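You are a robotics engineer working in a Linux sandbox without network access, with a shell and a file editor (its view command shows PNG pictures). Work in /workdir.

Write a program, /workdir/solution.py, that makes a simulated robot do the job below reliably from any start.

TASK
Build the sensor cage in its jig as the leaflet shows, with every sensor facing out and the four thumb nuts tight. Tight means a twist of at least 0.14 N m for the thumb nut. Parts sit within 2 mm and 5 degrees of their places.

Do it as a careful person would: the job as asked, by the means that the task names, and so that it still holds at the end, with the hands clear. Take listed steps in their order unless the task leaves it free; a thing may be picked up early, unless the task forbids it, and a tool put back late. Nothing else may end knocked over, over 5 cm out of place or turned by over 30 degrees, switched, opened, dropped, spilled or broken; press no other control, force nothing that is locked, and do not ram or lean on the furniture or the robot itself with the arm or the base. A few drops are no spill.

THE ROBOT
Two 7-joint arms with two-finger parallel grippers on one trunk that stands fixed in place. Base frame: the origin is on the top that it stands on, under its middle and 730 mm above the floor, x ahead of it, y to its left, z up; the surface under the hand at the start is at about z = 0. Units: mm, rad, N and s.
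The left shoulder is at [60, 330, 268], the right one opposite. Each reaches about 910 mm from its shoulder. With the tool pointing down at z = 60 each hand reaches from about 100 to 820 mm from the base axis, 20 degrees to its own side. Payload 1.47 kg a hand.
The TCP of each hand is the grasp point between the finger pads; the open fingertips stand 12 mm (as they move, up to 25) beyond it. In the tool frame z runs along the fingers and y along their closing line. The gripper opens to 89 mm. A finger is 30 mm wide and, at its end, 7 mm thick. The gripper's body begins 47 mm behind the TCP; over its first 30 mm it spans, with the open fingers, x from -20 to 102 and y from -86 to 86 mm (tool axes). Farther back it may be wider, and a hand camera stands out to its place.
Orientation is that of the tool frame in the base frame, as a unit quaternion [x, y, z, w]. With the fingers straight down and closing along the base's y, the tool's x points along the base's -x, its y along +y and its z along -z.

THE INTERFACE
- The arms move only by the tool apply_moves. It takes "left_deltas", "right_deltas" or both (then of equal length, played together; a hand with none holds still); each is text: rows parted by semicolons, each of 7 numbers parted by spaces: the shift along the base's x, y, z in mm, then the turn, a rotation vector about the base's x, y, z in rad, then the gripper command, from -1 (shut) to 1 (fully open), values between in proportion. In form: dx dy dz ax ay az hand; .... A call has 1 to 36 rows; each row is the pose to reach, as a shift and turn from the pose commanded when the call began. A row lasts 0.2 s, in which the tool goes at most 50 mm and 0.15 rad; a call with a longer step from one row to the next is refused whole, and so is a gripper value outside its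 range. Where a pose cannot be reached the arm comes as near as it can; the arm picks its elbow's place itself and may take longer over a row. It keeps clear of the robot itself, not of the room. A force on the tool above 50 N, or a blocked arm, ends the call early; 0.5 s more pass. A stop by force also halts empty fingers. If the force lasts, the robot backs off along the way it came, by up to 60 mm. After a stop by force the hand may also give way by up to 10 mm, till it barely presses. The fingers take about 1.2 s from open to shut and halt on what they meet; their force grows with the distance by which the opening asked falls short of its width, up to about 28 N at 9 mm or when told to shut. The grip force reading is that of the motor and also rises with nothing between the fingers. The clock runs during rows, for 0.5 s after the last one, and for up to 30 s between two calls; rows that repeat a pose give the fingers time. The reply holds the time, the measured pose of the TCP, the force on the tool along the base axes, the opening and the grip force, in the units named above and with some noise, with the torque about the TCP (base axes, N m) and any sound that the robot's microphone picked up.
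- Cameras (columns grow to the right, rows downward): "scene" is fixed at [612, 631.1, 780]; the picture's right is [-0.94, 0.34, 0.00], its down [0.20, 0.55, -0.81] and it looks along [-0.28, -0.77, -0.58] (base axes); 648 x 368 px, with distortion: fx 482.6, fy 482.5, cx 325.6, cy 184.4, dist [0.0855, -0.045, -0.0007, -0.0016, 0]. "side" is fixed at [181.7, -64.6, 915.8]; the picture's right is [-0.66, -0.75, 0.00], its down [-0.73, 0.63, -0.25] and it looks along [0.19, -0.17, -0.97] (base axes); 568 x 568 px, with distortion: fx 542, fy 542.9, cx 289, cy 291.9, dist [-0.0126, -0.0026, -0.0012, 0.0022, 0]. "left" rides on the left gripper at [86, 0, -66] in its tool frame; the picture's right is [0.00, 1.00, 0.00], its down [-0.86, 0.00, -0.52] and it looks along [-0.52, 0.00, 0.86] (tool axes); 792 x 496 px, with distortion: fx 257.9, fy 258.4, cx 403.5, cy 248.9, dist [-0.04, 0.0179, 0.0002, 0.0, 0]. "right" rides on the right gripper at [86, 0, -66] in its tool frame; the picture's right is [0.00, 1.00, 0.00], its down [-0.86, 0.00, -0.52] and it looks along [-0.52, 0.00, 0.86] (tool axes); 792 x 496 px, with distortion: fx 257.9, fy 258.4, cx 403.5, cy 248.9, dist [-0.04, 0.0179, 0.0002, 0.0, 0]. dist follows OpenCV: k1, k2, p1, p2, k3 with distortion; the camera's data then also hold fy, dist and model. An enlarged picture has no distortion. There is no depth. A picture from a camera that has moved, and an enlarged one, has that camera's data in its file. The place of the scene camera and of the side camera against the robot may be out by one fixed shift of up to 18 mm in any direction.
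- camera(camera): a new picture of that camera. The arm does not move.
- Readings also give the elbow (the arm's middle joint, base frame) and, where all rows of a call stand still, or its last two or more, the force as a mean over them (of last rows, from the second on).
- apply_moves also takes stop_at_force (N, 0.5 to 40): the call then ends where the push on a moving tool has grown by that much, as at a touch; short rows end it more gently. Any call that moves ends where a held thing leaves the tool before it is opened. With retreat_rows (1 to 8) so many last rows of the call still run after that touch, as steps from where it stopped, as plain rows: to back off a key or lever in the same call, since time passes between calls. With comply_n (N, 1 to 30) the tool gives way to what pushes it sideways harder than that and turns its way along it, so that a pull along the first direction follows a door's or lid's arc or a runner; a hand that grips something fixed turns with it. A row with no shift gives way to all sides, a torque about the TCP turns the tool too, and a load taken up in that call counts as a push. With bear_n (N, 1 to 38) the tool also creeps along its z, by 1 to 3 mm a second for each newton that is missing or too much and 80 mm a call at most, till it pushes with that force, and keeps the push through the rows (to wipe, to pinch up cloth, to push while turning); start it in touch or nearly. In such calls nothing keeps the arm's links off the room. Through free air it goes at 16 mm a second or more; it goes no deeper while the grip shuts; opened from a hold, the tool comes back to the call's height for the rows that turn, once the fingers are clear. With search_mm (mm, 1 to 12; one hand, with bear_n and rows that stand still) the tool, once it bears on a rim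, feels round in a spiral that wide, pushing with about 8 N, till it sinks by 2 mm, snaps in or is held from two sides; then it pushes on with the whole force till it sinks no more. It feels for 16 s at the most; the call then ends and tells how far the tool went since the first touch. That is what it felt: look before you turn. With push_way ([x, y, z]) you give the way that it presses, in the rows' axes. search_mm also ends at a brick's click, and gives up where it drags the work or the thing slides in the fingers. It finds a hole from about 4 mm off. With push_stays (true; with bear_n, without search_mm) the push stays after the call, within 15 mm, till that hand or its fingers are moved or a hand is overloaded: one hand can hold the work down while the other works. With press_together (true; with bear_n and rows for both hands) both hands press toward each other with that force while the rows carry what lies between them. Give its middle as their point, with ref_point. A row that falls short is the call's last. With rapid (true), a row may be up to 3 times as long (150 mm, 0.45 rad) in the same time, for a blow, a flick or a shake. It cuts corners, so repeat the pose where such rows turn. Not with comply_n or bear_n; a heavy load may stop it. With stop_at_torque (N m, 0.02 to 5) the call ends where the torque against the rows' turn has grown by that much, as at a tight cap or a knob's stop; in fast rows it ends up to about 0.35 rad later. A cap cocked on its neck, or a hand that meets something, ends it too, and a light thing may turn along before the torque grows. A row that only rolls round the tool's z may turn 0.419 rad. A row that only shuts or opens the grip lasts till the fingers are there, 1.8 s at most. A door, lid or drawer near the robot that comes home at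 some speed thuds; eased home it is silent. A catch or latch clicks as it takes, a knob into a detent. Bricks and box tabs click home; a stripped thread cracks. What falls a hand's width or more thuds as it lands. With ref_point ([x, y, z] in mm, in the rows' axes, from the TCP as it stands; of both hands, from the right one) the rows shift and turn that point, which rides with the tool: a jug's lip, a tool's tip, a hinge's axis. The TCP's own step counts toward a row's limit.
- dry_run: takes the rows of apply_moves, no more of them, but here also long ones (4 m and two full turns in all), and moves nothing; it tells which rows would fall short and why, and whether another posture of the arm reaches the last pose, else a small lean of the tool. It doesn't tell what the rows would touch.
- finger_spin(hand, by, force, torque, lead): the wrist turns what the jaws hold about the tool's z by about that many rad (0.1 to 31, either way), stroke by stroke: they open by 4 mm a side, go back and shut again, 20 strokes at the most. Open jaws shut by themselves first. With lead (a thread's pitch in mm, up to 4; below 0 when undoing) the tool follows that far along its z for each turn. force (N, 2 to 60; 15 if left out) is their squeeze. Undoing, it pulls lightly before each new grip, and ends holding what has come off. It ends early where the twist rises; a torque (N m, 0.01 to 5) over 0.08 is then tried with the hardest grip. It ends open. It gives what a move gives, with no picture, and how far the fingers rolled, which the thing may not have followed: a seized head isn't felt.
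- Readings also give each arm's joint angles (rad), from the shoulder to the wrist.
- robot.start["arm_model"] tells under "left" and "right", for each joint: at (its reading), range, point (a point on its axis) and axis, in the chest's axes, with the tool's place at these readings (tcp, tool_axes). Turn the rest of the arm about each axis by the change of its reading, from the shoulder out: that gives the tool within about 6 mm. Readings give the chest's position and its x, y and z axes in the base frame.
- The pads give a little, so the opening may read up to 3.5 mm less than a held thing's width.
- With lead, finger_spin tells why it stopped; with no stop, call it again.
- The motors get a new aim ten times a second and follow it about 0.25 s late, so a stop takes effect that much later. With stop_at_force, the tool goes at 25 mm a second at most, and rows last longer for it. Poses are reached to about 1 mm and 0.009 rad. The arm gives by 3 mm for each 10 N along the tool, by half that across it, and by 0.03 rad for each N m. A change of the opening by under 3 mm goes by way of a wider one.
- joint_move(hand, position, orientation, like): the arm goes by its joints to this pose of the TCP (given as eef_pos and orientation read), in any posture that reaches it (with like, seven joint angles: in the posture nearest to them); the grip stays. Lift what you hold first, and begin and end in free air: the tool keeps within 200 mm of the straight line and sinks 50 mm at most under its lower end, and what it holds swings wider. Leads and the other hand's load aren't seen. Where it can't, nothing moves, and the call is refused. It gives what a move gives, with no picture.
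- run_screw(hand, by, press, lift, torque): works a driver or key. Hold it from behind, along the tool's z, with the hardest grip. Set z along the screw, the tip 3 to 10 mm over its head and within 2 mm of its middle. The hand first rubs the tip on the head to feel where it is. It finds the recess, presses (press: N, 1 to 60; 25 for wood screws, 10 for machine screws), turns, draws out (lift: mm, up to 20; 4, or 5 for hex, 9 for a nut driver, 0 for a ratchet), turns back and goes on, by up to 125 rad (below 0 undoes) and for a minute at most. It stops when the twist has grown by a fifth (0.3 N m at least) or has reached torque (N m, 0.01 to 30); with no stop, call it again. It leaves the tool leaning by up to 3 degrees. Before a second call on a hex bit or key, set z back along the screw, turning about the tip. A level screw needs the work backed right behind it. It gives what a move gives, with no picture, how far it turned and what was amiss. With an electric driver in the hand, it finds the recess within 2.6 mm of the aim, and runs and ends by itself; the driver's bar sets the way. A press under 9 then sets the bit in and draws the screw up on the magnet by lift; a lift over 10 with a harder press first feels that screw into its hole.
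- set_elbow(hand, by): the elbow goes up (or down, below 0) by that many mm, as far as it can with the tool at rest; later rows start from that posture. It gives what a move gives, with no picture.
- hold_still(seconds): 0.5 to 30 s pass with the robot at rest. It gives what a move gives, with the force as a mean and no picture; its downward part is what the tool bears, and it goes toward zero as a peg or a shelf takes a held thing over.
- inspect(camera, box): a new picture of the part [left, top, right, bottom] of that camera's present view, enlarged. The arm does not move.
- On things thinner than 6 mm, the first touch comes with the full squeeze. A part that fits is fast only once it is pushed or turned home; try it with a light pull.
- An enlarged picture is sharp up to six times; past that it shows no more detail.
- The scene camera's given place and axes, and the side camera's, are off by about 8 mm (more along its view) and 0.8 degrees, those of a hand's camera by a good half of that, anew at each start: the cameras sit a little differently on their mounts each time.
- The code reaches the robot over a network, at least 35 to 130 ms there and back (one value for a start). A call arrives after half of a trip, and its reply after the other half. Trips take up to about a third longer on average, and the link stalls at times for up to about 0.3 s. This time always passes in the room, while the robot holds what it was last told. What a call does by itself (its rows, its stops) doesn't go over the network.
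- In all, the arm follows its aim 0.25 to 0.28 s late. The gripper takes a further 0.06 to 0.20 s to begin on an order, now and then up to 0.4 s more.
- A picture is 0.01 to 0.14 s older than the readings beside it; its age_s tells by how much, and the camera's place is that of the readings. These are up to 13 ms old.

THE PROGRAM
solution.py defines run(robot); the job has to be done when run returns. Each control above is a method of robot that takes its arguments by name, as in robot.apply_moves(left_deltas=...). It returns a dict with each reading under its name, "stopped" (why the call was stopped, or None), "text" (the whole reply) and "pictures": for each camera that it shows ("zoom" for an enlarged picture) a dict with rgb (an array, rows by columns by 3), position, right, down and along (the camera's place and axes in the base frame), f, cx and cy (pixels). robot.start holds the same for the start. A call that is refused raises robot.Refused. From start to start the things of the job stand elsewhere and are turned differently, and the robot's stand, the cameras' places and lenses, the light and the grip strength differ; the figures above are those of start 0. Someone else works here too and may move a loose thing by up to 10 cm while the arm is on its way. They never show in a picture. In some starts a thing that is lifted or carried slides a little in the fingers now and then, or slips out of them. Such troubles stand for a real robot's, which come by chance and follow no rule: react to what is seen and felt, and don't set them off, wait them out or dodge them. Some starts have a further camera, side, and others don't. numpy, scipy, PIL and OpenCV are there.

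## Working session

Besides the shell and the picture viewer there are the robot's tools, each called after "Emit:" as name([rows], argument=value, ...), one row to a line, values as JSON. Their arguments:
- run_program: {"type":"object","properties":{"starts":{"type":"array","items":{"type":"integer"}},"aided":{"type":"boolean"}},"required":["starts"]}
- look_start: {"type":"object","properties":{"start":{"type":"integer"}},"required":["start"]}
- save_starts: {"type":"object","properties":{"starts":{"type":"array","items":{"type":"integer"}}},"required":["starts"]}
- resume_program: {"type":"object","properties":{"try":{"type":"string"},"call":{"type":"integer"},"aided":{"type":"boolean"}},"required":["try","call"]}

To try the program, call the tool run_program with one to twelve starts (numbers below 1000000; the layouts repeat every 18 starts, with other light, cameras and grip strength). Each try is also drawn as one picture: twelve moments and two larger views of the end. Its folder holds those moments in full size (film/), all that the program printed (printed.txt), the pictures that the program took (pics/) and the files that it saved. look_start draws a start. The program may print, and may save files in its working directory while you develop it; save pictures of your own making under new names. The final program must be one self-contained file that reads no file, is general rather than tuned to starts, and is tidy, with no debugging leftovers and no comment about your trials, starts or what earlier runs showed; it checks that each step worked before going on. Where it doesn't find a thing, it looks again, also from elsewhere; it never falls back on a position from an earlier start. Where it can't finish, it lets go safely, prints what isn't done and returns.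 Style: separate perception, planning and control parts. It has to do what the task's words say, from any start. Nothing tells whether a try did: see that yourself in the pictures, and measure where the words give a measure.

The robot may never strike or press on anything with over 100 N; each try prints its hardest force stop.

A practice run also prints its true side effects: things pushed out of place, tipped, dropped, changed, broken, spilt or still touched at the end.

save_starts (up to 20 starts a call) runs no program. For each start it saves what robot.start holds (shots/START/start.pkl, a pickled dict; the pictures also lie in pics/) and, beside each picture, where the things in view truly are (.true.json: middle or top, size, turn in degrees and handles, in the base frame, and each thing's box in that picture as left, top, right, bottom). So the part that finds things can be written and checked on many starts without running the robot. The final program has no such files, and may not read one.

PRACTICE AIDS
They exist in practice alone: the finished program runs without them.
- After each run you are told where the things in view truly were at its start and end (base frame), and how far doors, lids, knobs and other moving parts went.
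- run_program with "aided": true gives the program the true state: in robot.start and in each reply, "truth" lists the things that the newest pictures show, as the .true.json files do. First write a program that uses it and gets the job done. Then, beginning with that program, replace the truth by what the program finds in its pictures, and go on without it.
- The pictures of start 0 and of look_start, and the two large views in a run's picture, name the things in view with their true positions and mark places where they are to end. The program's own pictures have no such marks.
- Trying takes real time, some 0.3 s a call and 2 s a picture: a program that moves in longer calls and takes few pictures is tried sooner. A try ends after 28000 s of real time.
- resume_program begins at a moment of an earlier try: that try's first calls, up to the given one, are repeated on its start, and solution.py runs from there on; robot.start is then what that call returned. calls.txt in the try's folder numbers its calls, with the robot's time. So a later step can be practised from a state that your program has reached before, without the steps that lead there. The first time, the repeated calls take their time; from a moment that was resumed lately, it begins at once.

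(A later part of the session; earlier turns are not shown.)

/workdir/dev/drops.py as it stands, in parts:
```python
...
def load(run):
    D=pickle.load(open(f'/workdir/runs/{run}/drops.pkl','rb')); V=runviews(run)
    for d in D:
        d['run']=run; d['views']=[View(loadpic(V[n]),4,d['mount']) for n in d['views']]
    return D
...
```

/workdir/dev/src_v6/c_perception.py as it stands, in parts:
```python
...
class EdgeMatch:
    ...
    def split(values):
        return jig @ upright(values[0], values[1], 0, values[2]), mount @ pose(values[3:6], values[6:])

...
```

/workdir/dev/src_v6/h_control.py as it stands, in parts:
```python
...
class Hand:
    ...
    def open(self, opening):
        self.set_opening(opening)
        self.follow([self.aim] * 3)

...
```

```bash
cd /workdir/runs; for r in 027_*; do echo "== $r $(grep -o 'hardest press[^|]*' $r/log.txt | uniq | tr '\n' ';')"; done; cd ../dev; grep -n "blocked\|stopped\|stop " ../runs/027_start187/log.txt | grep -v "as much as was asked\|torque asked" | cut -c1-300 | head; W=230 ./lg 027_start187 455 490
```

```text
== 027_start157 
== 027_start180 
== 027_start181 
== 027_start182 
== 027_start183 hardest press of base, trunk or arm so far: 31 N ;
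== 027_start187 hardest press of base, trunk or arm so far: 99 N ;
== 027_start188 
== 027_start190 
== 027_start191 
== 027_start192 
== 027_start193 
== 027_start197 
557:425 1023s apply pick>approach  [ 234.5 -238.8   78.8] F [-0.8  0.6  0.1] T [ 0.01  0.04 -0.01] w 29.4 0.1 el -358  stopped in row 1 (right hand): the arm was blocked (forearm on something outside); the commanded pose is now the measured one 
559:426 1025s apply pick>approach {'stop_at_force': 6} [ 235.8 -240.5   79.1] F [0.  0.6 1.1] T [0.02 0.   0.03] w 29.4 0.0 el -357  stopped in row 1 (right hand): the arm was blocked (forearm on something outside); the commanded pose is now the measured one 
645:484 1177s apply tighten  [ 292.7 -194.3  120.3] F [ 0.  -0.7  0.4] T [ 0.01 -0.01  0.  ] w 29.1 0.0 el -360  stopped in row 13 (right hand): the arm was blocked (forearm on something outside); the commanded pose is now the measured one 
455 1102s apply pick sf15 [233.6 -234.9 51.2] F [-0.4 -0.3 0.6] T [0. 0. -0.02] w 19.5 23.0 el -301 
456 1104s apply pick [233.5 -234.9 51.1] F [0.15 0.04 -0.45] T [0.02 0. -0.01] w 19.5 23.0 el -301 
457 1106s apply pick>rise [232.4 -234.8 194.7] F [0.4 -0.3 -0.1] T [0. -0.01 -0.02] w 19.5 22.5 el -270 
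 HOLD 59 moved [0.13 0.29 -0.75] [-0. 0.02 -0.01] sup 0.86 far 0.8 
 DELIVER 2.9 seat 2 [292.06 -193.95 88.5] z [0. 0. 1.] tool [293.04 -194.93 120.79] yaw 135.1 up [21.24 -21.19] [0.01 -0.42 0.13 2.57 0.49 1.38 -2.42] off [0. 0. 0.] [-0. 0. 0.]
459 1109s joint deliver>travel [292.8 -195.8 193.9] F [-0.1 0.6 0.3] T [0.01 0.01 0.02] w 19.5 22.3 el -327 [0.02 -0.42 0.12 2.57 0.48 1.38 -2.42] 
 HOLD 60 moved [0.07 0.19 -0.63] [-0.01 -0.04 -0.01] sup 0.80 far 0.7 
461 1110s apply deliver>insert>enter [292.7 -195.8 193.8] F [-0.24 0. -0.38] T [-0.02 -0.01 -0.02] w 19.5 22.9 el -325 
462 1114s apply deliver>insert>enter sf8 [293.5 -196.3 148.4] F [0.6 0.2 -0.8] T [-0.02 0. -0.01] w 19.5 23.1 el -323 
463 1116s apply deliver>insert>enter sf5 [293. -195. 132.4] F [0.8 -0.1 0.] T [0.03 0.01 0.04] w 19.5 22.9 el -325 
464 1117s apply deliver>insert>enter [293.2 -195. 132.5] F [0.1 -0.11 -0.41] T [0.04 -0.03 -0.01] w 19.5 22.4 el -325 
465 1121s apply deliver>insert>enter sf5 [292.8 -195.1 123.9] F [-0.7 0.1 -0.4] T [0.02 0.02 0.02] w 19.5 23.6 el -324 stopped in row 16 F
466 1123s apply deliver>insert>push_home [292. -195.2 123.9] F [0.9 0. -0.4] T [0. -0.02 0.01] w 19.5 23.4 el -324 
467 1125s apply release [292. -195.2 123.8] F [-0.1 -0.18 0.02] T [-0.01 0. 0.02] w 29.1 0.0 el -324 
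468 1126s apply release [298.9 -220.2 167.3] F [-0.5 -0.1 -0.1] T [-0.01 0. -0.02] w 29.1 0.0 el -323 
=== STEP thumb nut fitted [0]
469 1127s apply examine>travel>rise [299.5 -219.9 194.2] F [-0.4 -1.3 -0.4] T [0.01 0.02 0.01] w 29.1 0.0 el -321 
470 1129s joint examine>travel [292.9 -193.9 190.] F [0.9 -0.8 0.] T [0.01 0.01 -0.02] w 29.1 0.1 el -322 [0.08 -0.75 0.41 2.73 0.3 1.13 -2.45] 
472 1131s joint examine>travel [292.3 -193.9 189.8] F [-0.2 0.5 -0.1] T [-0.02 0.01 -0.01] w 29.1 0.2 el -324 [0.09 -0.75 0.41 2.73 0.3 1.13 -1.4] 
 LOCATE 61 thumb nut [471, 473] [291.69 -193.58 98.91] yaw 45.1 z [0. 0.02 1.] moved [-0.37 0.37 4.41] [-1.13 0.25 0.] sup 0.92
474 1136s joint tighten>approach>travel [292.3 -193.9 189.8] F [0.4 -1. 0.5] T [-0.03 -0.02 -0.02] w 29.1 0.0 el -326 [0.1 -0.74 0.4 2.73 0.29 1.13 -1.3] 
475 1138s apply tighten>approach sf8 [290.8 -194.6 169.5] F [-0.3 -0.7 0.5] T [-0.01 -0.01 -0.01] w 29.1 0.0 el -325 
 FIT [476] moved [-0.41 0.33 0.24] [-0.38 0.37 0.] sup 0.97
 FIT 62 [471, 473, 476] moved [-0.39 0.38 0.16] [-1.05 0.35 0.] sup 0.89
477 1140s apply tighten>approach [291.1 -194.5 160.2] F [-0.8 0. -0.3] T [-0.01 0. 0.01] w 29.1 0.0 el -325 
478 1143s apply tighten>approach sf6 [291.7 -192.8 121.3] F [-0.4 -0.4 0.7] T [-0.01 -0.03 0.01] w 29.1 0.1 el -322 
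479 1150s finge tighten {'by': 1.6, 'force': 60, 'torque': 0.22, 'lead': 0.8} [292.3 -193.4 120.9] F [0.11 -0.12 -0.19] T [0.02 0.01 -0.02] w 31.3 0.0 el -300 hardest press of base, trunk or arm so far: 99 N | stops so far: 2 | fi
480 1154s apply tighten [290.8 -193.7 119.9] F [0.1 0.6 0.4] T [0.03 0.01 0.02] w 29.1 0.0 el -354 
481 1162s finge tighten {'by': 1.6, 'force': 60, 'torque': 0.22, 'lead': 0.8} [292. -193.8 120.8] F [0.17 -0.08 0.07] T [0. 0.04 -0.01] w 29.5 0.1 el -324 hardest press of base, trunk or arm so far: 99 N | stops so far: 2 | finger
482 1165s apply tighten [291.2 -194.3 120.1] F [-0.1 0. 0.3] T [0.01 0.03 0.05] w 29.1 0.1 el -373 
483 1173s finge tighten {'by': 1.6, 'force': 60, 'torque': 0.22, 'lead': 0.8} [291.7 -194.1 120.] F [-0.16 0. 0.] T [0.01 0.02 0.] w 31.0 0.1 el -333 hardest press of base, trunk or arm so far: 99 N | stops so far: 2 | fingers rol
484 1177s apply tighten [292.7 -194.3 120.3] F [0. -0.7 0.4] T [0.01 -0.01 0.] w 29.1 0.0 el -360 stopped in row 13 (right hand): the arm was blocked (forearm on something outside)
485 1178s apply tighten>release [292.7 -194.2 120.3] F [-0.16 0.12 -0.19] T [0. 0. -0.02] w 29.1 0.1 el -360 
486 1179s joint tighten>release [293.1 -194. 120.6] F [-0.3 0.5 0.6] T [0. 0.04 0.01] w 29.1 0.1 el -317 [0.09 -0.61 0.48 2.87 0.35 0.86 -1.08] 
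487 1180s apply tighten>release [292.5 -195.1 169.6] F [-0.5 0. -0.8] T [0. 0. 0.02] w 29.1 0.0 el -322 
 TROUBLE tighten it does not come tight
488 1182s apply hunt>hunt [292.9 -194.7 220.6] F [-0.7 0.5 -0.1] T [-0.03 0. 0.02] w 29.1 0.0 el -324 
489 1183s apply hunt>hunt [292.8 -194.4 241.] F [-0.7 -0.5 0.2] T [0.01 0.01 0.01] w 29.1 0.0 el -325 
490 1185s apply hunt>hunt [292.8 -194.4 240.9] F [-0.16 -0.07 -0.01] T [-0.01 0.02 -0.01] w 4.1 0.1 el -325 
```

```bash
cd /workdir/dev; W=230 ./lg 027_start183 436 452; cat ../runs/027_start187/printed.txt
```

```text
 LOCATE 57 thumb nut [434, 436] [291.38 -194.7 97.63] yaw 61.1 z [0.01 0.01 1.] moved [0.02 -0.37 3.13] [-0.66 0.47 -6.3] sup 0.87
437 1004s joint tighten>approach>travel [291.4 -194.6 189.5] F [0.1 -1. 0.2] T [-0.01 0. -0.01] w 28.3 0.0 el -327 [0.1 -0.75 0.39 2.74 0.29 1.13 -1.3] 
438 1006s apply tighten>approach sf8 [291. -195. 168.6] F [0.3 1. -0.7] T [-0.01 0.01 0.02] w 28.3 0.1 el -326 
 FIT [439] moved [0.29 0.33 1.07] [-0.97 -0.01 0.] sup 0.98
 FIT 58 [434, 436, 439] moved [0.12 -0.46 -0.1] [-1.32 0.15 0.] sup 0.86
440 1007s apply tighten>approach [292.4 -195.3 158.4] F [-0.6 -1. -0.1] T [-0.01 0. -0.03] w 28.3 0.1 el -325 
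441 1010s apply tighten>approach sf6 [291.6 -194.8 119.1] F [-0.3 0.6 0.1] T [0. 0.02 -0.01] w 28.3 0.0 el -322 
442 1018s finge tighten {'by': 1.6, 'force': 60, 'torque': 0.22, 'lead': 0.8} [291.5 -194.6 119.] F [-0.01 -0.13 0.04] T [0. -0.01 -0.02] w 29.4 0.2 el -300 fingers rolled: 1.606 | strokes: 2
443 1021s apply tighten [291.4 -194.3 118.9] F [0.4 0.6 0.3] T [-0.02 0.01 -0.01] w 29.4 0.1 el -353 
444 1029s finge tighten {'by': 1.6, 'force': 60, 'torque': 0.22, 'lead': 0.8} [291.6 -194.2 118.5] F [-0.13 0.1 0.08] T [-0.04 0.03 0.02] w 30.7 0.0 el -321 fingers rolled: 1.606 | strokes: 2
445 1032s apply tighten [291.8 -195.3 119.] F [0.3 0.3 -0.5] T [0. 0. -0.01] w 28.8 0.1 el -375 
446 1040s finge tighten {'by': 1.6, 'force': 60, 'torque': 0.22, 'lead': 0.8} [291.5 -194.5 118.4] F [0.12 0.04 0.19] T [0.02 -0.02 -0.04] w 29.6 0.0 el -335 fingers rolled: 1.606 | strokes: 2
447 1044s apply tighten [292.1 -195.6 118.7] F [0.3 0.3 -0.7] T [0. -0.03 0.] w 29.6 0.0 el -363 stopped in row 13 (right hand): the arm was blocked (forearm on something outside)
448 1045s apply tighten>release [292.1 -195.5 118.7] F [0. -0.09 -0.06] T [0.02 0. 0.] w 29.6 0.1 el -363 
449 1046s joint tighten>release [292.4 -195.3 119.] F [-0.1 0.3 0.2] T [0.03 0.01 -0.01] w 29.6 0.0 el -317 [0.08 -0.61 0.5 2.87 0.37 0.86 -1.08] 
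450 1047s apply tighten>release [291. -195.9 169.] F [0.6 -0.7 0.] T [0.01 -0.01 -0.01] w 29.6 0.1 el -323 
 TROUBLE tighten it does not come tight
451 1048s apply hunt>hunt [291.5 -195. 219.3] F [1.1 1. 0.5] T [0. 0. 0.] w 29.6 0.0 el -325 
452 1050s apply hunt>hunt [291.3 -194.5 240.] F [-0.6 0.1 -0.3] T [0. 0. -0.03] w 29.6 0.1 el -317 
Trouble with a thumb nut: the fingers did not get there.
Trouble with a thumb nut: the fingers did not get there.
Trouble with a thumb nut: it does not come tight.
Trouble with a thumb nut: it does not come tight.
The cage is built and its four thumb nuts are tight.
real 3083 s; cpu 310 troubles 4
```

```bash
cd /workdir/dev; W=250 ./lg 027_start187 392 456 | grep -v "SIGHT"; cd ../runs; grep -l "blocked" */log.txt | while read f; do echo $f $(grep -c blocked $f); done
```

```text
392 942s apply tighten [379.8 -107. 115.6] F [-0.1 0. 0.6] T [0. -0.02 0.02] w 29.8 0.0 el -307 
393 956s finge tighten {'by': 1.6, 'force': 60, 'torque': 0.22, 'lead': 0.8} [379.8 -106. 115.4] F [-0.03 -0.25 0.07] T [-0.03 0. -0.03] w 30.9 0.1 el -305 the twist at the wrist rose to the torque asked for fingers rolled: 0.209 | strokes: 2 | stopp
394 957s apply tighten>release [379.8 -106. 115.3] F [0.06 0.05 0.06] T [0.01 0.04 -0.01] w 29.4 0.3 el -305 
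395 959s apply tighten>release [379.1 -105.4 164.9] F [0.3 0.9 0.3] T [0. 0. -0.01] w 29.4 0.1 el -314 
=== STEP thumb nut fitted []
396 960s apply examine>travel>rise [380.1 -105.7 189.6] F [0. -0.4 -0.5] T [-0.03 -0.02 -0.01] w 29.4 0.0 el -319 
397 962s joint examine>travel [379.9 -105.2 189.3] F [-0.4 -0.1 -0.5] T [-0.01 0.01 0.01] w 29.4 0.0 el -323 [0.38 -0.22 0.22 2.39 0.06 0.97 -0.14] 
399 965s joint examine>travel [380.3 -106. 189.2] F [-0.5 -0.2 0.7] T [-0.05 -0.03 0.01] w 29.4 0.2 el -323 [0.3 -0.23 0.3 2.39 0.08 0.97 1.24] 
 LOCATE 52 thumb nut [398, 400] [380.45 -106.81 93.68] yaw -0.3 z [-0.07 0.06 1.] moved [0.5 -0.96 -0.82] [-3.51 -4.2 -0.46] sup 0.74
=== STEP thumb nut fitted [0]
401 971s joint examine>travel [231.7 -233.4 189.7] F [-0.5 0.2 -0.2] T [0. 0.02 -0.03] w 29.4 0.1 el -324 [0.07 -1.13 0.38 2.9 0.35 1.36 1.42] 
403 973s joint examine>travel [231.7 -233.6 189.9] F [-0.1 -0.5 0.3] T [0.01 0. 0.] w 29.4 0.0 el -320 [0.04 -1.14 0.39 2.9 0.37 1.37 2.46] 
 LOCATE 53 thumb nut [402, 404] [232.16 -234.94 7.48] yaw -0.0 z [0.01 0. 1.] moved [0.15 -1.04 -2.52] [-0.15 0.61 0.] sup 0.96
 PLAN 5.44 4.24 [232.16 -234.94 28.98] yaw -112.5 up [0. -0.] w 19.3 [0. 0. 7.5] [0.06 -1.13 0.37 2.9 0.35 1.36 2.12] 4s
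405 983s joint pick>approach>travel [231.7 -234.8 189.6] F [0.4 0.2 0.4] T [0. -0.02 0.05] w 29.4 0.1 el -325 [0.06 -1.13 0.37 2.9 0.35 1.36 2.11] 
406 986s apply pick>approach sf8 [232.4 -235.4 139.8] F [0.7 -0.4 0.5] T [0.02 0.01 0.] w 29.4 0.0 el -329 
407 989s apply pick>approach sf8 [233.2 -235.9 79.8] F [0. -0.5 0.4] T [-0.02 -0.01 0.01] w 29.4 0.1 el -348 
 FIT [408] moved [-0.13 0.16 -0.4] [-0.09 0. 0.] sup 0.96
 FIT 54 [402, 404, 408] moved [0.02 0.1 -0.34] [-0.15 -0.01 0.] sup 0.90
-- joint_move REFUSED pick>approach it found no way there; nothing moved [232.16 -234.94 78.98] [0.1 -0.92 0.62 3.13 0.61 0.93 2.07]
409 991s apply pick>approach [232.9 -235.2 69.4] F [-0.1 -0.7 -0.7] T [0. -0.02 -0.03] w 29.4 0.1 el -356 
-- joint_move REFUSED pick>approach it found no way there; nothing moved [232.17 -234.84 68.64] [0.07 -0.89 0.69 3.14 0.69 0.89 2.03]
410 992s apply pick>approach sf6 [233.3 -235.1 67.2] F [-0.3 -0.4 0.] T [-0.01 -0.02 0.] w 29.4 0.1 el -355 
-- joint_move REFUSED pick>approach it found no way there; nothing moved [233.3 -235.1 67.2] [0.06 -0.88 0.69 3.14 0.7 0.88 2.02]
411 993s apply pick>approach sf6 [233.3 -235.1 67.2] F [-0.5 0. -0.1] T [0.01 -0.03 0.03] w 29.4 0.0 el -355 
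-- joint_move REFUSED pick>approach it found no way there; nothing moved [233.3 -235.1 67.2] [0.07 -0.87 0.67 3.14 0.67 0.87 2.03]
412 994s apply pick>approach sf6 [233. -235.1 66.] F [0.2 0.5 0.1] T [-0.02 0.01 0.04] w 29.4 0.1 el -352 
-- joint_move REFUSED pick>approach it found no way there; nothing moved [233. -235.1 66.] [0.05 -0.87 0.7 3.14 0.7 0.87 2.02]
413 996s apply pick>approach [233.2 -235. 79.] F [0. -0.8 -0.4] T [0. -0.04 0.01] w 29.4 0.0 el -358 
 TROUBLE pick>approach the fingers did not get there
=== STEP thumb nut fitted [0]
-- joint_move REFUSED examine>travel>rise it found no way there; nothing moved [232.17 -234.84 78.64] [0.1 -0.92 0.62 3.13 0.62 0.93 2.07]
414 998s apply examine>travel>rise [233. -234.2 129.] F [0.6 0.1 0.5] T [0.02 -0.01 0.01] w 29.4 0.0 el -360 
415 999s joint examine>travel>rise [232.2 -234.2 128.5] F [-0.7 -0.2 0.3] T [0.02 0. 0.01] w 29.4 0.0 el -316 [0.05 -1.09 0.53 3.04 0.51 1.18 2.06] 
416 1000s apply examine>travel>rise [232.2 -235.4 188.8] F [0.5 -0.6 0.4] T [0.01 0. -0.02] w 29.4 0.1 el -304 
417 1004s joint examine>travel [232.4 -235. 189.3] F [-0.3 -0.2 -0.7] T [-0.04 0.01 0.03] w 29.4 0.0 el -329 [0.08 -1.12 0.36 2.9 0.33 1.35 -0.14] 
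419 1006s joint examine>travel [232.7 -234.9 189.6] F [-0.6 0.3 0.] T [-0.02 0.01 0.02] w 29.4 0.0 el -323 [0.06 -1.12 0.38 2.89 0.34 1.36 1.25] 
 LOCATE 55 thumb nut [418, 420] [232.51 -234.61 6.64] yaw -0.0 z [-0.01 -0. 1.] moved [0.35 0.33 -0.84] [0.31 -0.91 -0.] sup 0.96
 PLAN 6.12 4.94 [232.51 -234.61 28.13] yaw -22.5 up [-0. -0.] w 19.3 [0. 0. 7.5] [0.07 -1.13 0.37 2.9 0.34 1.36 0.55] 3s
421 1013s joint pick>approach>travel [232.8 -234.7 189.5] F [-0.1 0.1 -0.9] T [0.04 0. -0.01] w 29.4 0.0 el -330 [0.08 -1.12 0.36 2.9 0.33 1.35 0.56] 
422 1016s apply pick>approach sf8 [233.5 -235.1 139.6] F [0. -0.5 0.2] T [-0.01 -0.03 0.] w 29.4 0.1 el -337 
423 1020s apply pick>approach sf8 [231.4 -234.6 78.5] F [0.8 -0.7 0.4] T [-0.01 0. 0.] w 29.4 0.0 el -352 
 FIT [424] moved [-0.18 0.01 0.11] [0.49 0.25 0.] sup 0.94
 FIT 56 [418, 420, 424] moved [-0.02 -0.04 0.09] [0.03 -0.11 -0.] sup 0.92
-- joint_move REFUSED pick>approach it found no way there; nothing moved [232.51 -234.61 78.13] [0.08 -0.92 0.64 3.13 0.63 0.93 0.48]
425 1023s apply pick>approach [234.5 -238.8 78.8] F [-0.8 0.6 0.1] T [0.01 0.04 -0.01] w 29.4 0.1 el -358 stopped in row 1 (right hand): the arm was blocked (forearm on something outside)
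-- joint_move REFUSED pick>approach it found no way there; nothing moved [234.5 -238.8 78.8] [0.08 -0.92 0.63 3.13 0.6 0.93 0.5]
426 1025s apply pick>approach sf6 [235.8 -240.5 79.1] F [0. 0.6 1.1] T [0.02 0. 0.03] w 29.4 0.0 el -357 stopped in row 1 (right hand): the arm was blocked (forearm on something outside)
-- joint_move REFUSED pick>approach it found no way there; nothing moved [235.8 -240.5 79.1] [0.09 -0.91 0.6 3.13 0.57 0.92 0.52]
427 1026s apply pick>approach [232.1 -234.8 78.5] F [0.1 -0.8 -0.1] T [0. 0. 0.01] w 29.4 0.1 el -367 
 TROUBLE pick>approach the fingers did not get there
-- joint_move REFUSED hunt>hunt it found no way there; nothing moved [232.49 -234.65 78.22] [0.08 -0.92 0.64 3.13 0.63 0.93 0.48]
428 1027s apply hunt>hunt [231.2 -234.7 128.2] F [-0.5 -0.2 0.3] T [0. 0. -0.01] w 29.4 0.2 el -370 
429 1028s joint hunt>hunt [232.6 -234.3 128.8] F [0.1 -0.9 -0.7] T [-0.01 0.01 -0.02] w 29.4 0.0 el -316 [0.05 -1.09 0.53 3.04 0.5 1.18 0.5] 
430 1030s apply hunt>hunt [232. -234.6 177.5] F [0.4 0.7 1.] T [0. 0.04 0.] w 29.4 0.1 el -311 
431 1031s apply hunt>hunt [232.5 -233.5 240.9] F [-0.5 0.6 0.] T [-0.03 -0.01 0.01] w 29.4 0.0 el -305 
432 1033s apply hunt>hunt [232.5 -233.5 240.7] F [0.2 0.1 0.] T [0. 0.02 -0.02] w 4.5 0.1 el -305 
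433 1036s joint hunt>hunt>look_round>ring>travel [279.2 -208.7 240.] F [-0.9 0.3 -0.1] T [0.02 -0.01 -0.01] w 4.5 0.0 el -315 [0.02 -0.87 0.38 2.65 0.29 1.34 2.19] 
435 1038s joint hunt>hunt>look_round>ring>travel [278.7 -209.1 239.7] F [0.4 0.2 0.3] T [0. 0.03 0.01] w 4.5 0.0 el -322 [0.06 -0.87 0.35 2.65 0.27 1.33 1.22] 
437 1040s joint hunt>hunt>look_round>ring>travel [278.6 -208.8 240.4] F [-0.1 -0.9 0.7] T [0.01 0.01 -0.01] w 4.5 0.1 el -326 [0.07 -0.87 0.34 2.65 0.27 1.33 0.22] 
439 1043s joint hunt>hunt>look_round>ring>travel [278.7 -208.9 239.6] F [-1. -0.3 0.] T [0.01 0.02 0.01] w 4.5 0.0 el -333 [0.11 -0.86 0.31 2.66 0.24 1.32 -0.75] 
441 1045s joint hunt>hunt>look_round>ring>travel [279. -208.9 239.6] F [-0.1 0.2 -0.2] T [0.03 -0.02 -0.02] w 4.5 0.0 el -336 [0.11 -0.86 0.31 2.66 0.24 1.32 -1.75] 
443 1047s joint hunt>hunt>look_round>ring>travel [279.3 -209.2 240.] F [0.2 0.3 -0.3] T [0.03 0.01 -0.01] w 4.5 0.0 el -340 [0.14 -0.85 0.28 2.66 0.22 1.32 -2.73] 
 HUNTED thumb nut [232.16 -234.94 7.48] [(array([232., -234., 5.]), array([0. , -0.1, 1.])), (array([160., -117., 5.]), array([-0.1, -0. , 1.])), (array([170., 52., 5.]), array([-0., 0., 1.]))] 67s
=== STEP thumb nut fitted [0]
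445 1079s joint examine>travel [241.7 -259.6 195.] F [-0.2 -0.3 0.4] T [0.02 -0.03 0.] w 4.5 0.0 el -245 [-0.43 -0.84 0.2 2.82 0.56 1.55 -2.51] 
447 1081s joint examine>travel [242.4 -259.5 199.2] F [0.2 0.1 -0.5] T [-0.03 0. 0.01] w 4.5 0.0 el -217 [-0.56 -0.86 0.3 2.8 0.61 1.62 -1.77] 
 LOCATE 57 thumb nut [446, 448] [232.73 -234.32 5.43] yaw 1.9 z [0. -0.03 1.] moved [0.6 -0.24 0.77] [-2.92 -1.56 2.22] sup 0.94
 PLAN 8.05 5.08 [233.16 -235.28 31.34] yaw 114.4 up [12.38 -27.27] w 19.3 [0. 0. 7.5] [-0.41 -0.8 0.2 2.8 0.55 1.54 -2.42] 5s
449 1088s joint pick>approach>travel [244.3 -258.8 193.8] F [-0.4 -0.1 -0.1] T [-0.01 -0.05 0.] w 4.5 0.0 el -260 [-0.36 -0.79 0.16 2.8 0.53 1.52 -2.4] 
450 1094s apply pick>approach sf8 [244.2 -259.1 73.6] F [0.3 0.6 0.] T [0.04 0.01 -0.02] w 28.9 0.0 el -297 
 FIT [451] moved [-0.29 -0.11 0.35] [-0.05 -0.36 -0.] sup 0.93
 FIT 58 [446, 448, 451] moved [0.03 -0.05 -0.12] [1.04 -0.77 -0.] sup 0.86
452 1096s apply pick>approach [241.3 -254.5 65.3] F [-0.2 -0.5 0.2] T [-0.04 0.03 -0.02] w 28.9 0.1 el -297 
453 1098s apply pick>approach sf6 [233.3 -235.6 31.6] F [-0.1 -0.3 -0.2] T [-0.01 -0.01 0.01] w 28.9 0.1 el -310 
454 1100s apply pick [233.4 -235.6 31.6] F [0.3 -0.22 -0.01] T [-0.01 0.01 -0.02] w 19.5 23.0 el -310 
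455 1102s apply pick sf15 [233.6 -234.9 51.2] F [-0.4 -0.3 0.6] T [0. 0. -0.02] w 19.5 23.0 el -301 
456 1104s apply pick [233.5 -234.9 51.1] F [0.15 0.04 -0.45] T [0.02 0. -0.01] w 19.5 23.0 el -301 
013_start104/log.txt 4
013_start106/log.txt 10
013_start107/log.txt 2
013_start109/log.txt 2
014_start106/log.txt 2
016_start4/log.txt 1
017_start112/log.txt 2
017_start115/log.txt 2
019_start135/log.txt 1
022_start175/log.txt 12
027_start183/log.txt 1
027_start187/log.txt 3
```

```bash
cd /workdir/dev; cat > t30.py <<'E'
import re,glob,numpy as np,pickle
np.set_printoptions(precision=2,suppress=True,linewidth=200)
s=pickle.load(open(glob.glob('../shots/*/start.pkl')[0],'rb'))
print(np.array(s['arm_model']['right']['range']).T)
acc=[];ref=[]
for f in sorted(glob.glob('../runs/0[12]*/log.txt')):
    for l in open(f):
        if 'joint' not in l: continue
        v=[np.array(x.split(),float) for x in re.findall(r'\[([-0-9. e]+)\]',l)]
        q=[x for x in v if len(x)==7]; p=[x for x in v if len(x)==3]
        if not q or not p: continue
        (ref if 'REFUSED' in l else acc).append((f.split('/')[2],np.r_[p[0],q[0]],l.split()[3]))
A=np.array([a[1] for a in acc]);print(len(A),'q4 hist',np.histogram(A[:,6],[0,2.8,2.9,2.95,3,3.03,3.06,3.09,3.12,3.2,4]))
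for a in sorted(acc,key=lambda a:-a[1][6])[:12]: print('ok ',a[0],a[1])
seen=set()
for r in ref:
    k=(r[0],tuple((r[1][:3]/20).round()),round(r[1][-1]))
    if k in seen or r[0]<'017': continue
    seen.add(k);print('REF',r[0],r[1],r[2])
E
python t30.py; grep -h "w 19\.[0-9] [0-9][0-9]" -o -m1 ../runs/027_*/log.txt; for r in ../runs/027_*; do grep -m1 "pick .*w 19\.[0-9] " $r/log.txt | grep -o "w 19[^e]*" ; done
```

```text
[[-3.05 -2.02 -3.05 -0.05 -3.05 -1.66 -3.05]
 [ 3.05  2.06  3.05  3.16  3.05  3.11  3.05]]
8447 q4 hist (array([7525,  759,  140,   14,    0,    3,    0,    2,    4,    0]), array([0.  , 2.8 , 2.9 , 2.95, 3.  , 3.03, 3.06, 3.09, 3.12, 3.2 , 4.  ]))
ok  015_start13 [ 191.8  -306.    130.1     0.76   -1.69   -0.61    3.15   -0.61    1.69   -0.28]
ok  015_start13 [ 191.7  -394.1   129.9     0.11   -1.57   -0.62    3.13   -0.62    1.58    0.1 ]
ok  015_start13 [ 191.9  -394.    129.7     0.12   -1.58   -0.63    3.13   -0.63    1.59    2.21]
ok  015_start13 [ 192.   -393.5   129.7     0.22   -1.65   -0.71    3.12   -0.7     1.67    1.25]
ok  015_start13 [ 192.5  -394.    130.      0.25   -1.67   -0.73    3.11   -0.73    1.69   -0.81]
ok  015_start13 [ 192.4  -393.7   130.4     0.25   -1.67   -0.72    3.11   -0.72    1.69   -1.86]
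ok  027_start187 [ 232.2  -234.2   128.5     0.05   -1.09    0.53    3.04    0.51    1.18    2.06]
ok  027_start187 [ 232.6  -234.3   128.8     0.05   -1.09    0.53    3.04    0.5     1.18    0.5 ]
ok  025_start4 [ 429.6  -304.2   177.5    -0.45   -0.71    0.65    3.03   -0.5     0.01   -1.58]
ok  013_start101 [ 241.7  -343.    167.8    -0.33   -1.16    0.24    2.99    0.23    1.31    1.68]
ok  019_start129 [ 302.1  -392.5   171.8    -0.31   -0.98    0.28    2.98   -0.02    0.95   -1.04]
ok  022_start147 [ 304.1  -393.7   172.1    -0.35   -0.97    0.33    2.98    0.02    0.94   -1.07]
REF 018_start121 [-13.46 -91.05 240.     2.32  -0.87  -0.35   2.66  -0.28   1.33  -0.21] hunt>hunt>look_round>ring>travel
REF 018_start121 [ 191.62 -393.59  190.47    0.63   -0.81   -0.59    2.71    2.69   -1.18   -1.59] deliver>travel
REF 018_start121 [ 259.24 -387.4   229.62    0.99   -0.71   -0.83    2.44    2.66   -1.26   -1.59] deliver>travel
REF 018_start121 [ 358.27 -363.62  280.01    1.54   -0.56   -1.17    2.03    2.62   -1.38   -1.46] deliver>travel
REF 018_start121 [ 358.27 -363.62  280.01    1.54   -0.56   -1.17    2.03    2.62   -1.38   -1.55] deliver>travel
REF 018_start121 [ 259.33 -311.77  235.5     1.18   -0.66   -0.72    2.45    2.75   -1.22   -1.98] deliver>travel
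REF 018_start121 [ 191.33 -393.98  190.47    0.62   -0.81   -0.59    2.71    2.69   -1.18   -0.03] deliver>travel
REF 018_start121 [ 258.98 -387.69  229.78    0.98   -0.71   -0.82    2.44    2.66   -1.26   -0.03] deliver>travel
REF 018_start121 [ 258.83 -310.95  234.26    1.22   -0.68   -0.74    2.45    2.73   -1.23   -2.71] deliver>travel
REF 018_start121 [ 358.23 -363.61  280.01    1.54   -0.56   -1.17    2.03    2.62   -1.38    1.56] pick>approach>travel
REF 018_start121 [ 191.65 -393.66  190.46    0.63   -0.81   -0.59    2.71    2.69   -1.18    1.56] deliver>travel
REF 018_start121 [ 259.2  -387.1   229.72    0.99   -0.71   -0.82    2.44    2.66   -1.26    1.56] deliver>travel
REF 018_start121 [ 259.14 -312.02  235.66    1.18   -0.66   -0.72    2.45    2.75   -1.22    1.54] deliver>travel
REF 019_start134 [ 203.52 -420.36  191.46   -2.28   -0.86    0.43    2.98    0.8     1.99   -2.7 ] examine>travel
REF 019_start134 [ 203.52 -420.36  197.59   -2.43   -0.93    0.56    2.95    0.82    2.1    -2.32] examine>travel
REF 019_start136 [ 215.91 -420.65  193.6    -2.11   -1.15    0.46    2.96    0.85    2.     -2.56] pick>approach>travel
REF 019_start139 [ 191.4  -307.22  189.65    1.01   -0.76   -0.45    2.73    2.81   -1.14   -2.73] tighten>approach>travel
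REF 019_start139 [ 191.4  -307.22  189.65    0.95   -0.73   -0.42    2.73    2.83   -1.12   -2.39] tighten>approach>travel
REF 020_start13 [ 192.   -306.    190.      0.92   -0.72   -0.41    2.72    2.84   -1.12   -0.98] travel
REF 022_start144 [ 292.15 -182.18  193.23    1.36    0.09   -0.36    2.23   -0.46    1.74    2.71] deliver>travel
REF 022_start155 [ 270.43 -505.7   169.1     0.87    0.39   -1.32    2.17   -0.06    1.56    2.54] travel
REF 022_start157 [  -4.53 -199.43  199.02    2.29   -0.13   -0.05    2.46   -0.12    1.86    2.37] examine>travel
REF 022_start157 [  -4.53 -199.43  199.45    2.28   -0.13   -0.04    2.45   -0.12    1.86   -2.51] examine>travel
REF 022_start175 [ 358.   -363.44  280.     -0.13   -0.62    0.01    2.44    0.01    1.32   -2.87] hunt>hunt>look_round>ring>travel
REF 025_start4 [ 429.78 -303.15  173.91   -0.53   -0.73    1.1     3.01    0.74    0.     -0.23] examine>travel
REF 027_start157 [ 192.92 -304.52  189.85    1.01   -0.74   -0.45    2.72    2.81   -1.13   -2.71] tighten>approach>travel
REF 027_start157 [ 192.92 -304.52  189.85    0.95   -0.72   -0.42    2.72    2.84   -1.12   -2.37] tighten>approach>travel
REF 027_start187 [ 232.16 -234.94   78.98    0.1    -0.92    0.62    3.13    0.61    0.93    2.07] pick>approach
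REF 027_start187 [ 232.17 -234.84   68.64    0.07   -0.89    0.69    3.14    0.69    0.89    2.03] pick>approach
REF 027_start187 [ 232.51 -234.61   78.13    0.08   -0.92    0.64    3.13    0.63    0.93    0.48] pick>approach
REF 027_start187 [ 235.8  -240.5    79.1     0.09   -0.91    0.6     3.13    0.57    0.92    0.52] pick>approach
REF 027_start193 [ 192.19 -305.79  189.71    1.01   -0.75   -0.45    2.73    2.81   -1.13   -2.71] tighten>approach>travel
REF 027_start193 [ 192.19 -305.79  189.71    0.95   -0.73   -0.42    2.72    2.83   -1.12   -2.37] tighten>approach>travel
w 19.1 20
w 19.7 26
w 19.1 27
w 19.1 28
w 19.6 28
w 19.5 23
w 19.2 28
w 19.7 27
w 19.9 27
w 19.4 23
w 19.8 27
w 19.1 20.0 
w 19.7 26.6 
w 19.1 27.6 
w 19.1 28.0 
w 19.6 28.3 
w 19.5 23.0 
w 19.2 28.1 
w 19.7 27.9 
w 19.9 27.4 
w 19.4 23.4 
w 19.8 27.5 
```

```bash
cd /workdir/dev; cat mkres.py; cat x9.py; sed -n 80,140p dbg.py; cat src/b_parts.py | sed -n 1,112p
```

```text
# usage: mkres.py RUN > xr.py : prelude with the state for a resumed try
import pickle,sys,numpy as np
run=sys.argv[1]; J,M=pickle.load(open(f'/workdir/runs/{run}/cal.pkl','rb'))
st=pickle.load(open(f"/workdir/shots/{int(run.split('start')[1])%18}/start.pkl",'rb'))
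print('_J=np.array(',J.tolist(),');_M=np.array(',M.tolist(),')')
print('_AM=',{k:{a:np.array(b).tolist() if not isinstance(b,str) else b for a,b in v.items()} if isinstance(v,dict) else v for k,v in st['arm_model'].items()})
print('''
def _resumed(robot):
    s = dict(robot.start); s.setdefault('arm_model', _AM); s['pictures'] = robot._r.camera(camera='right')['pictures']; robot.start = s
    b = Builder(robot); b.jig, b.eye.mount = _J, _M; b.space.middle = _J[:3, 3]; b.hand.elbow_limit = _J[1, 3] - ELBOW_ROOM - 10
    b.hand.set_opening(b.hand.opening)
    return b
''')
def _x(robot):
    b = _resumed(robot); post, panel, lid, nut = b.kinds
    b.fitted[post] = dict(enumerate(post.seats(b.jig))); S = panel.seats(b.jig); b.fitted[panel] = {3: S[3], 1: S[1]}
    b.loose[panel] = [panel.stance(Y, (479, -392, 1), 0), upright(330, -563, 6, math.radians(-83))]
    b.loose[lid] = [upright(167, -468, 0, math.radians(-167))]; b.loose[nut] = [upright(*p) for p in ((474, -303), (214, -350), (227, -208), (472, -258))]
    b.spots = [(0, (480, -392, 0))]
    b.PATIENCE = 5
    b.fit_all(panel); b.stand_clear()
_run = _x
    _log('   HOLD', _pic([view], s.shape, view.tool @ h, ()), 'moved', *_diff(hold, h, s), f'sup {sup:.2f} far {far:.1f}', 'USED' * int(sup > 0.45 and far > 2.5))
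    _keep('hold', kind=s.name, views=[(view.n, view.opening)], hold=hold, mount=view.mount)
    return sup, h
Kind.in_fingers = in_fingers
_hunt = Builder.hunt
def hunt(s, kind, place):
    t = _time.time(); loose = list(s.loose[kind]); _hunt(s, kind, place)
    _log('   HUNTED', kind.name, place, [(kind.middle(p).round(), p[:3, 2].round(1)) for p in s.loose[kind]], f'{_time.time()-t:.0f}s')
    if _LAST: _keep('hunt', kind=kind.name, place=place, views=[(v.n, v.opening) for v in _LAST[-1][1]], loose=loose, homes=s.homes[kind], fitted=dict(s.fitted[kind]), jig=s.jig, mount=s.eye.mount)
Builder.hunt = hunt
_step = Builder.step
def step(s, kind):
    _log('=== STEP', kind.name, 'fitted', list(s.fitted[kind])); _step(s, kind)
Builder.step = step
_cal = calibrate
def calibrate(views, *a):
    J, M, sup = _cal(views, *a)
    _log('   CAL', len(views), _p(J), 'mount', M[:3, 3], np.degrees(rotvec_of(M)), f'sup {sup:.2f}')
    _pickle.dump((J, M), open('cal.pkl', 'wb'))
    return J, M, sup
_se = sensor_evidence
def sensor_evidence(views, panel):
    e = _se(views, panel); _log('   SENSOR', round(float(e), 3)); return e
_plan = Planner.plan
def plan(s, part, start, limit=math.inf, stops=2):
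    t = _time.time(); c, p = _plan(s, part, start, limit, stops)
    if stops == 2: _log('   PLAN', round(float(c), 2), *([round(float(p.cost), 2), _p(p.tool), 'w', p.pinch.width, p.pinch.point, p.angles] if p else []), f'{_time.time()-t:.0f}s')
    return c, p
Planner.plan = plan
_del = Planner.delivery
def delivery(s, part, tool, pinch, start, *a):
    d = _del(s, part, tool, pinch, start, *a)
    if not a and d.part is not None: _log('   DELIVER', round(float(d.cost), 2), 'seat', d.seat, d.part[:3, 3], 'z', d.part[:3, 2], 'tool', _p(d.let_go @ inverse(part) @ tool), d.angles, 'off', *_diff(d.part, d.let_go, s.kind))
    return d
Planner.delivery = delivery
_Trouble = Trouble.__init__
def _ti(s, *a): _Trouble(s, *a); _log('   TROUBLE', _who(), *a)
Trouble.__init__ = _ti
_run = run
def run(robot):
    t = _time.time()
    try: _run(_Spy(robot))
    except Exception:
        _log(_tb.format_exc()); print(_tb.format_exc()[-400:])
    print('real', round(_time.time() - t), 's; cpu', round(_time.process_time()), 'troubles', sum('TROUBLE' in l for l in _LOG))
# ======================================================================================
# The parts and the hand. A part's origin is in the middle of its underside.
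# ======================================================================================

BOLT_AT = 44.0          # from the middle of the jig, along both of its axes
SOCKET_FLOOR = 10.5     # heights above the bench
SOCKET_TOP = 15.5
BOLT_TOP = 95.7
BOARD_TOP = 8.0
RACK_FLOOR = 6.0
RAIL_HEIGHT = 14.0      # above the floor of the rack
RACK_SLOTS = (-54, -18, 18, 54)     # across the rack, from its middle
POST_WIDTH, POST_HEIGHT = 15.0, 76.0
PANEL_WIDTH, PANEL_HEIGHT, PANEL_THICKNESS = 78.6, 70.0, 2.0
SENSOR_HEIGHT = 6.0     # from the middle of the panel's plate
LID_WIDTH, LID_THICKNESS = 106.0, 2.0      # the lid is the slip ring panel
HUB_WIDTH, HUB_TOP, LID_HEIGHT = 22.0, 30.0, 34.5
NUT_WIDTH, NUT_HEIGHT = 19.3, 12.0
THREAD_PITCH = 0.8


def jig_solids():
    z = SOCKET_FLOOR
    section = [(7.9, z), (10.85, z), (10.85, z + 4.15), (9.9, z + 4.9), (7.9, z + 4.0)]
    wall = Solid([(u, -u, h) for u, h in section], [(u, u, h) for u, h in section], DARK)
    bolt = [cone(0, 0, z, BOLT_TOP - 1, 2.45, 2.45, sides=16),
            cone(0, 0, BOLT_TOP - 1, BOLT_TOP, 2.45, 1.45, sides=16)]
    return fourfold(placed(fourfold([wall]) + bolt, upright(BOLT_AT, BOLT_AT)))


def post_solids():
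    """Four legs about a core; the slots between them and the bore look darker."""
    def leg(half, z):
        return [(x, y, z) for x, y in ((1.35, 1.35), (half, 1.35), (half, half - 0.4), (half - 0.4, half), (1.35, half))]

    half, top = POST_WIDTH / 2, POST_HEIGHT
    quarter = [Solid(leg(half - 0.4, 0), leg(half, 0.4)), Solid(leg(half, 0.4), leg(half, top - 0.4)),
               Solid(leg(half, top - 0.4), leg(half - 0.4, top)),
               box(half - 0.2, half + 0.02, -1.35, 1.35, 3, top - 3, DARK)]
    return fourfold(quarter) + [box(-4.05, 4.05, -4.05, 4.05, 0, top), disc(0, 2.75, DARK), disc(top, 2.75, DARK)]


def panel_solids():
    """The plate spans x and z. Room is left for the sensor on either face."""
    w, h, t = PANEL_WIDTH / 2, PANEL_HEIGHT / 2, PANEL_THICKNESS / 2
    flat = []
    for u, v in itertools.product((-1, 1), repeat=2):
        for corners in ([(0, h - 7.5), (w, h - 7.5), (w, h - 2.3), (w - 2.3, h), (0, h)],
                        [(w - 8, 0), (w, 0), (w, h - 7), (w - 8, h - 7)],
                        [(14.7, 8.5), (w - 6, h - 8.6), (w - 9.6, h - 5), (11.5, 12)],
                        [(0, 0), (14.7, 0), (14.7, 8.5), (11.5, 12), (0, 12)]):
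            flat.append(prism(np.array(corners) * (u, v), -t, t))
    flat.append(box(-12.6, 12.6, -8.8, 8.8, -SENSOR_HEIGHT, SENSOR_HEIGHT, HIDES))
    return placed(flat, pose((0, 0, h), (QUARTER, 0, 0)))


def lid_solids():
    w, t = LID_WIDTH / 2, LID_THICKNESS
    hole = circle(3.1, BOLT_AT, BOLT_AT, 16)
    ways = hole - BOLT_AT
    pad = BOLT_AT + (w - BOLT_AT) * ways / np.abs(ways).max(1, keepdims=True)
    spoke = prism([(11, 13), (13, 11), (36, 34), (34, 36)], 0, t)
    quarter = [box(41, w, -35.1, 35.1, 0, t), spoke, *band(hole, pad, 0, t)]
    return fourfold(quarter) + [cone(0, 0, t, 4.5, 22, 22, DARK, 36),
                                cone(0, 0, 4.5, HUB_TOP, HUB_WIDTH / 2, HUB_WIDTH / 2, DARK),
                                cone(0, 0, HUB_TOP, LID_HEIGHT, 3.9, 3.9, LIGHT, 16)]


def nut_solids():
    """A knurled head on a collar."""
    head, collar, top = NUT_WIDTH / 2, 5.5, NUT_HEIGHT
    return [cone(0, 0, 0, 3, collar, collar), cone(0, 0, 3, top, head, head),
            disc(0, collar, FACE), disc(3, head, FACE), disc(top, head, FACE),
            disc(-0.05, 2.9, DARK), disc(top + 0.05, 2.9, DARK)]


JIG = Shape(jig_solids(), 2.0)
JIG_STAND_IN = [box(-66, 66, -66, 66, 0, 9), *fourfold([cone(BOLT_AT, BOLT_AT, 9, BOLT_TOP, 2.5, 2.5, sides=6)])]
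POST = Shape(post_solids(), 1.2)
PANEL = Shape(panel_solids(), 2.0)
LID = Shape(lid_solids(), 2.5)
NUT = Shape(nut_solids(), 1.2)

FINGER_REACH = 25.0     # from the TCP to the fingertips at narrow openings
PAD_WIDTH = 31.0
CAMERA_ON_TOOL = np.array([[0, -0.8562, -0.5166, 86.3],
                           [1, 0, 0, 0],
                           [0, -0.5166, 0.8562, -66.6],
                           [0, 0, 0, 1]])


def finger_reach(opening):
    return math.sqrt(55 ** 2 - (opening / 2 - 9) ** 2) - 30


def finger_solids(opening, tone=HIDES):
    """Pads, finger backs and knuckles in the tool frame."""
    half, tip = opening / 2, finger_reach(opening)
    finger = [box(-PAD_WIDTH / 2, PAD_WIDTH / 2, half, half + 7.5, tip - 48, tip, tone),
              box(-9, 9, half, half + 12, tip - 50, tip - 8, tone),
              Solid([(x, y, tip - 40) for x, y in ((-16, half), (16, half), (16, half + 19), (-16, half + 19))],
                    [(x, y, -75) for x, y in ((-16, 0), (16, 0), (16, 66), (-16, 66))], tone)]
    return finger + placed(finger, upright(0, 0, 0, math.pi))


def palm_solids():
    """Gripper body, hand camera and flange in the tool frame."""
    return [box(-22, 22, -52, 52, -80, -47), cone(0, 0, -160, -77, 54, 54, sides=8),
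            box(60, 102, -22, 22, -110, -47), box(-64, -30, -25, 25, -126, -86),
            cone(0, 0, -290, -160, 46, 46, sides=8)]
```

```bash
cd /workdir/dev; cat > t31.py <<'E'
import re,glob,numpy as np,pickle,sys,collections
for d in sorted(glob.glob('../runs/'+sys.argv[1])):
    try: J,_=pickle.load(open(d+'/cal.pkl','rb'))
    except Exception: continue
    w=collections.defaultdict(lambda:(999,))
    for l in open(d+'/log.txt'):
        m=re.search(r' el (-?\d+)',l)
        if not m: continue
        f=l.split(); key=f[2]+' '+f[3].split('>')[0]+'>'+f[3].split('>')[-1]
        p=re.search(r'\[([^\]]*)\]',l).group(1).split()
        w[key]=min(w[key],(int(m.group(1))-round(J[1,3]),f[0],[round(float(x)) for x in p],'BLOCKED'*('blocked' in l)))
    print(d[8:],J[:2,3].round(),'; '.join(f'{k} {v[0]} @{v[1]} {v[2]} {v[3]}' for k,v in sorted(w.items(),key=lambda kv:kv[1])[:3] if v[0]<-190))
E
python t31.py '027*'; python t31.py '022*'; grep -h blocked ../runs/01[3-9]*/log.txt ../runs/022*/log.txt | sed -E 's/ +/ /g; s/F \[.*\] w/w/; s/; the commanded.*//; s/\{.*\}//' | cut -c1-170 | awk 'NR%2==1' | head -24
```

```text
027_start157 [ 237. -349.] 
027_start180 [ 336. -250.] 
027_start181 [ 335. -150.] apply tighten>tighten -195 @643 [291, -194, 118] ; apply pick>rise -193 @505 [103, -10, 193] ; apply tighten>release -193 @668 [293, -195, 166] 
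027_start182 [ 336. -150.] apply tighten>tighten -191 @682 [292, -195, 115] 
027_start183 [ 335. -150.] apply tighten>tighten -225 @445 [292, -195, 119] ; apply pick>rise -213 @416 [216, -150, 96] ; apply tighten>release -213 @448 [292, -196, 119] 
027_start187 [ 336. -150.] apply tighten>tighten -223 @482 [291, -194, 120] ; apply hunt>hunt -220 @428 [231, -235, 128] ; apply pick>approach -217 @427 [232, -235, 78] 
027_start188 [ 336. -350.] 
027_start190 [ 335. -350.] 
027_start191 [ 286. -300.] 
027_start192 [ 286. -299.] 
027_start193 [ 236. -350.] 
027_start197 [ 337. -250.] 
022_start144 [ 336. -251.] 
022_start145 [ 336. -150.] apply tighten>tighten -212 @648 [291, -194, 115] ; apply tighten>release -198 @661 [294, -194, 166] ; apply pick>rise -193 @275 [160, -120, 169] 
022_start146 [ 336. -150.] apply tighten>tighten -222 @744 [293, -194, 116] ; finge tighten>tighten -213 @747 [293, -193, 116] ; apply tighten>release -213 @748 [293, -193, 116] 
022_start147 [ 336. -151.] apply tighten>tighten -213 @435 [292, -195, 117] ; apply pick>rise -206 @390 [217, -150, 100] ; finge tighten>tighten -201 @460 [293, -194, 116] 
022_start148 [ 336. -150.] apply tighten>tighten -198 @615 [292, -105, 120] ; apply tighten>release -196 @470 [290, -194, 166] ; apply pick>rise -194 @399 [153, -266, 194] 
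022_start150 [ 335. -151.] apply get_ready>get_ready -203 @1 [403, -227, 319] ; apply tighten>tighten -191 @654 [292, -195, 117] 
022_start152 [ 336. -350.] 
022_start154 [ 335. -350.] 
022_start155 [ 286. -300.] 
022_start156 [ 286. -300.] 
022_start157 [ 237. -349.] 
022_start175 [ 235. -350.] 
398 705s apply pick [ 184.1 -145. 169.3] w 29.7 0.0 el -377 stopped in row 2 (right hand): the arm was blocked (forearm on something outside)
406 721s apply pick [ 175.1 -129.6 77. ] w 20.0 20.8 el -397 stopped in row 3 (right hand): the arm was blocked (forearm on something outside)
174 324s joint find>examine>travel [ 259.4 -355.4 193.6] w 16.1 0.1 el -271 [-0.98 -0.32 0.55 2.46 -2.84 -1.1 2.54] stopped (right hand): the arm was blocked (hand on som
201 370s joint find>examine>travel [ 260.5 -342.7 193.4] w 37.8 0.1 el -269 [-0.95 -0.34 0.56 2.48 -2.82 -1.1 2.55] stopped (right hand): the arm was blocked
252 483s apply pick [ 153.6 -138.2 168.4] w 29.3 0.1 el -391 stopped in row 1 (right hand): the arm was blocked (forearm on something outside)
255 486s apply pick  [ 159.3 -139.1 170.1] w 29.3 0.2 el -377 stopped in row 1 (right hand): the arm was blocked (forearm on something outside)
277 524s apply pick [ 157.4 -141.8 170.2] w 29.3 0.0 el -376 stopped in row 1 (right hand): the arm was blocked (forearm on something outside)
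310 532s joint find>examine>travel [ 194.1 -445.7 188.7] w 16.1 0.1 el -239 [-1.44 -0.46 0.33 2.61 -2.8 -1.06 -2.52] stopped (right hand): the arm was blocked
278 473s apply pick [ 157.6 -105.6 97.9] w 21.9 28.0 el -400 stopped in row 4 (right hand): the arm was blocked (forearm on something outside)
17 27s joint [ 259.6 -356.2 194.1] w 3.5 0.0 el -273 [-0.98 -0.32 0.56 2.46 -2.85 -1.1 2.55] stopped (right hand): the arm was blocked (hand on something outside)
339 709s apply advance>pick>rise [ 149.9 -264.2 172.8] w 20.0 26.8 el -366 stopped in row 6 (right hand): the arm was blocked
 TROUBLE find>examine>travel the arm was stopped (right hand): the arm was blocked
76 126s apply [ 225.7 -232.2 100.2] w 4.1 0.1 el -356 stopped in row 2 (right hand): the arm was blocked (forearm on something outside)
636 1794s joint pick>approach>travel [129.3 -95.6 250.1] w 3.1 0.0 el -409 [ 2.09 -0.5 -0.07 2.6 -0.71 1.71 -2.88] stopped (right hand): the arm was blocked
639 1797s joint hunt>hunt>look_round>ring>travel [ 136.7 -100.7 253.8] w 3.1 0.1 el -409 [ 2.08 -0.49 -0.06 2.6 -0.72 1.73 -2.85] stopped (right hand): the arm was blocke
640 1798s joint hunt>hunt>look_round>ring>travel [ 136.6 -100.9 253.4] w 3.1 0.0 el -409 [ 2.08 -0.49 -0.06 2.6 -0.72 1.73 -2.85] stopped (right hand): the arm was blocke
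641 1799s joint hunt>hunt>look_round>ring>travel [ 136.4 -100.8 253.7] w 3.1 0.1 el -410 [ 2.07 -0.49 -0.06 2.6 -0.72 1.73 -2.85] stopped (right hand): the arm was blocke
642 1800s joint hunt>hunt>look_round>ring>travel [ 136.8 -101.1 253.5] w 3.1 0.1 el -410 [ 2.07 -0.49 -0.06 2.6 -0.72 1.73 -2.85] stopped (right hand): the arm was blocke
643 1801s joint hunt>hunt>look_round>ring>travel [ 136.7 -101. 253.4] w 3.1 0.0 el -410 [ 2.07 -0.49 -0.06 2.6 -0.72 1.73 -2.85] stopped (right hand): the arm was blocked
```

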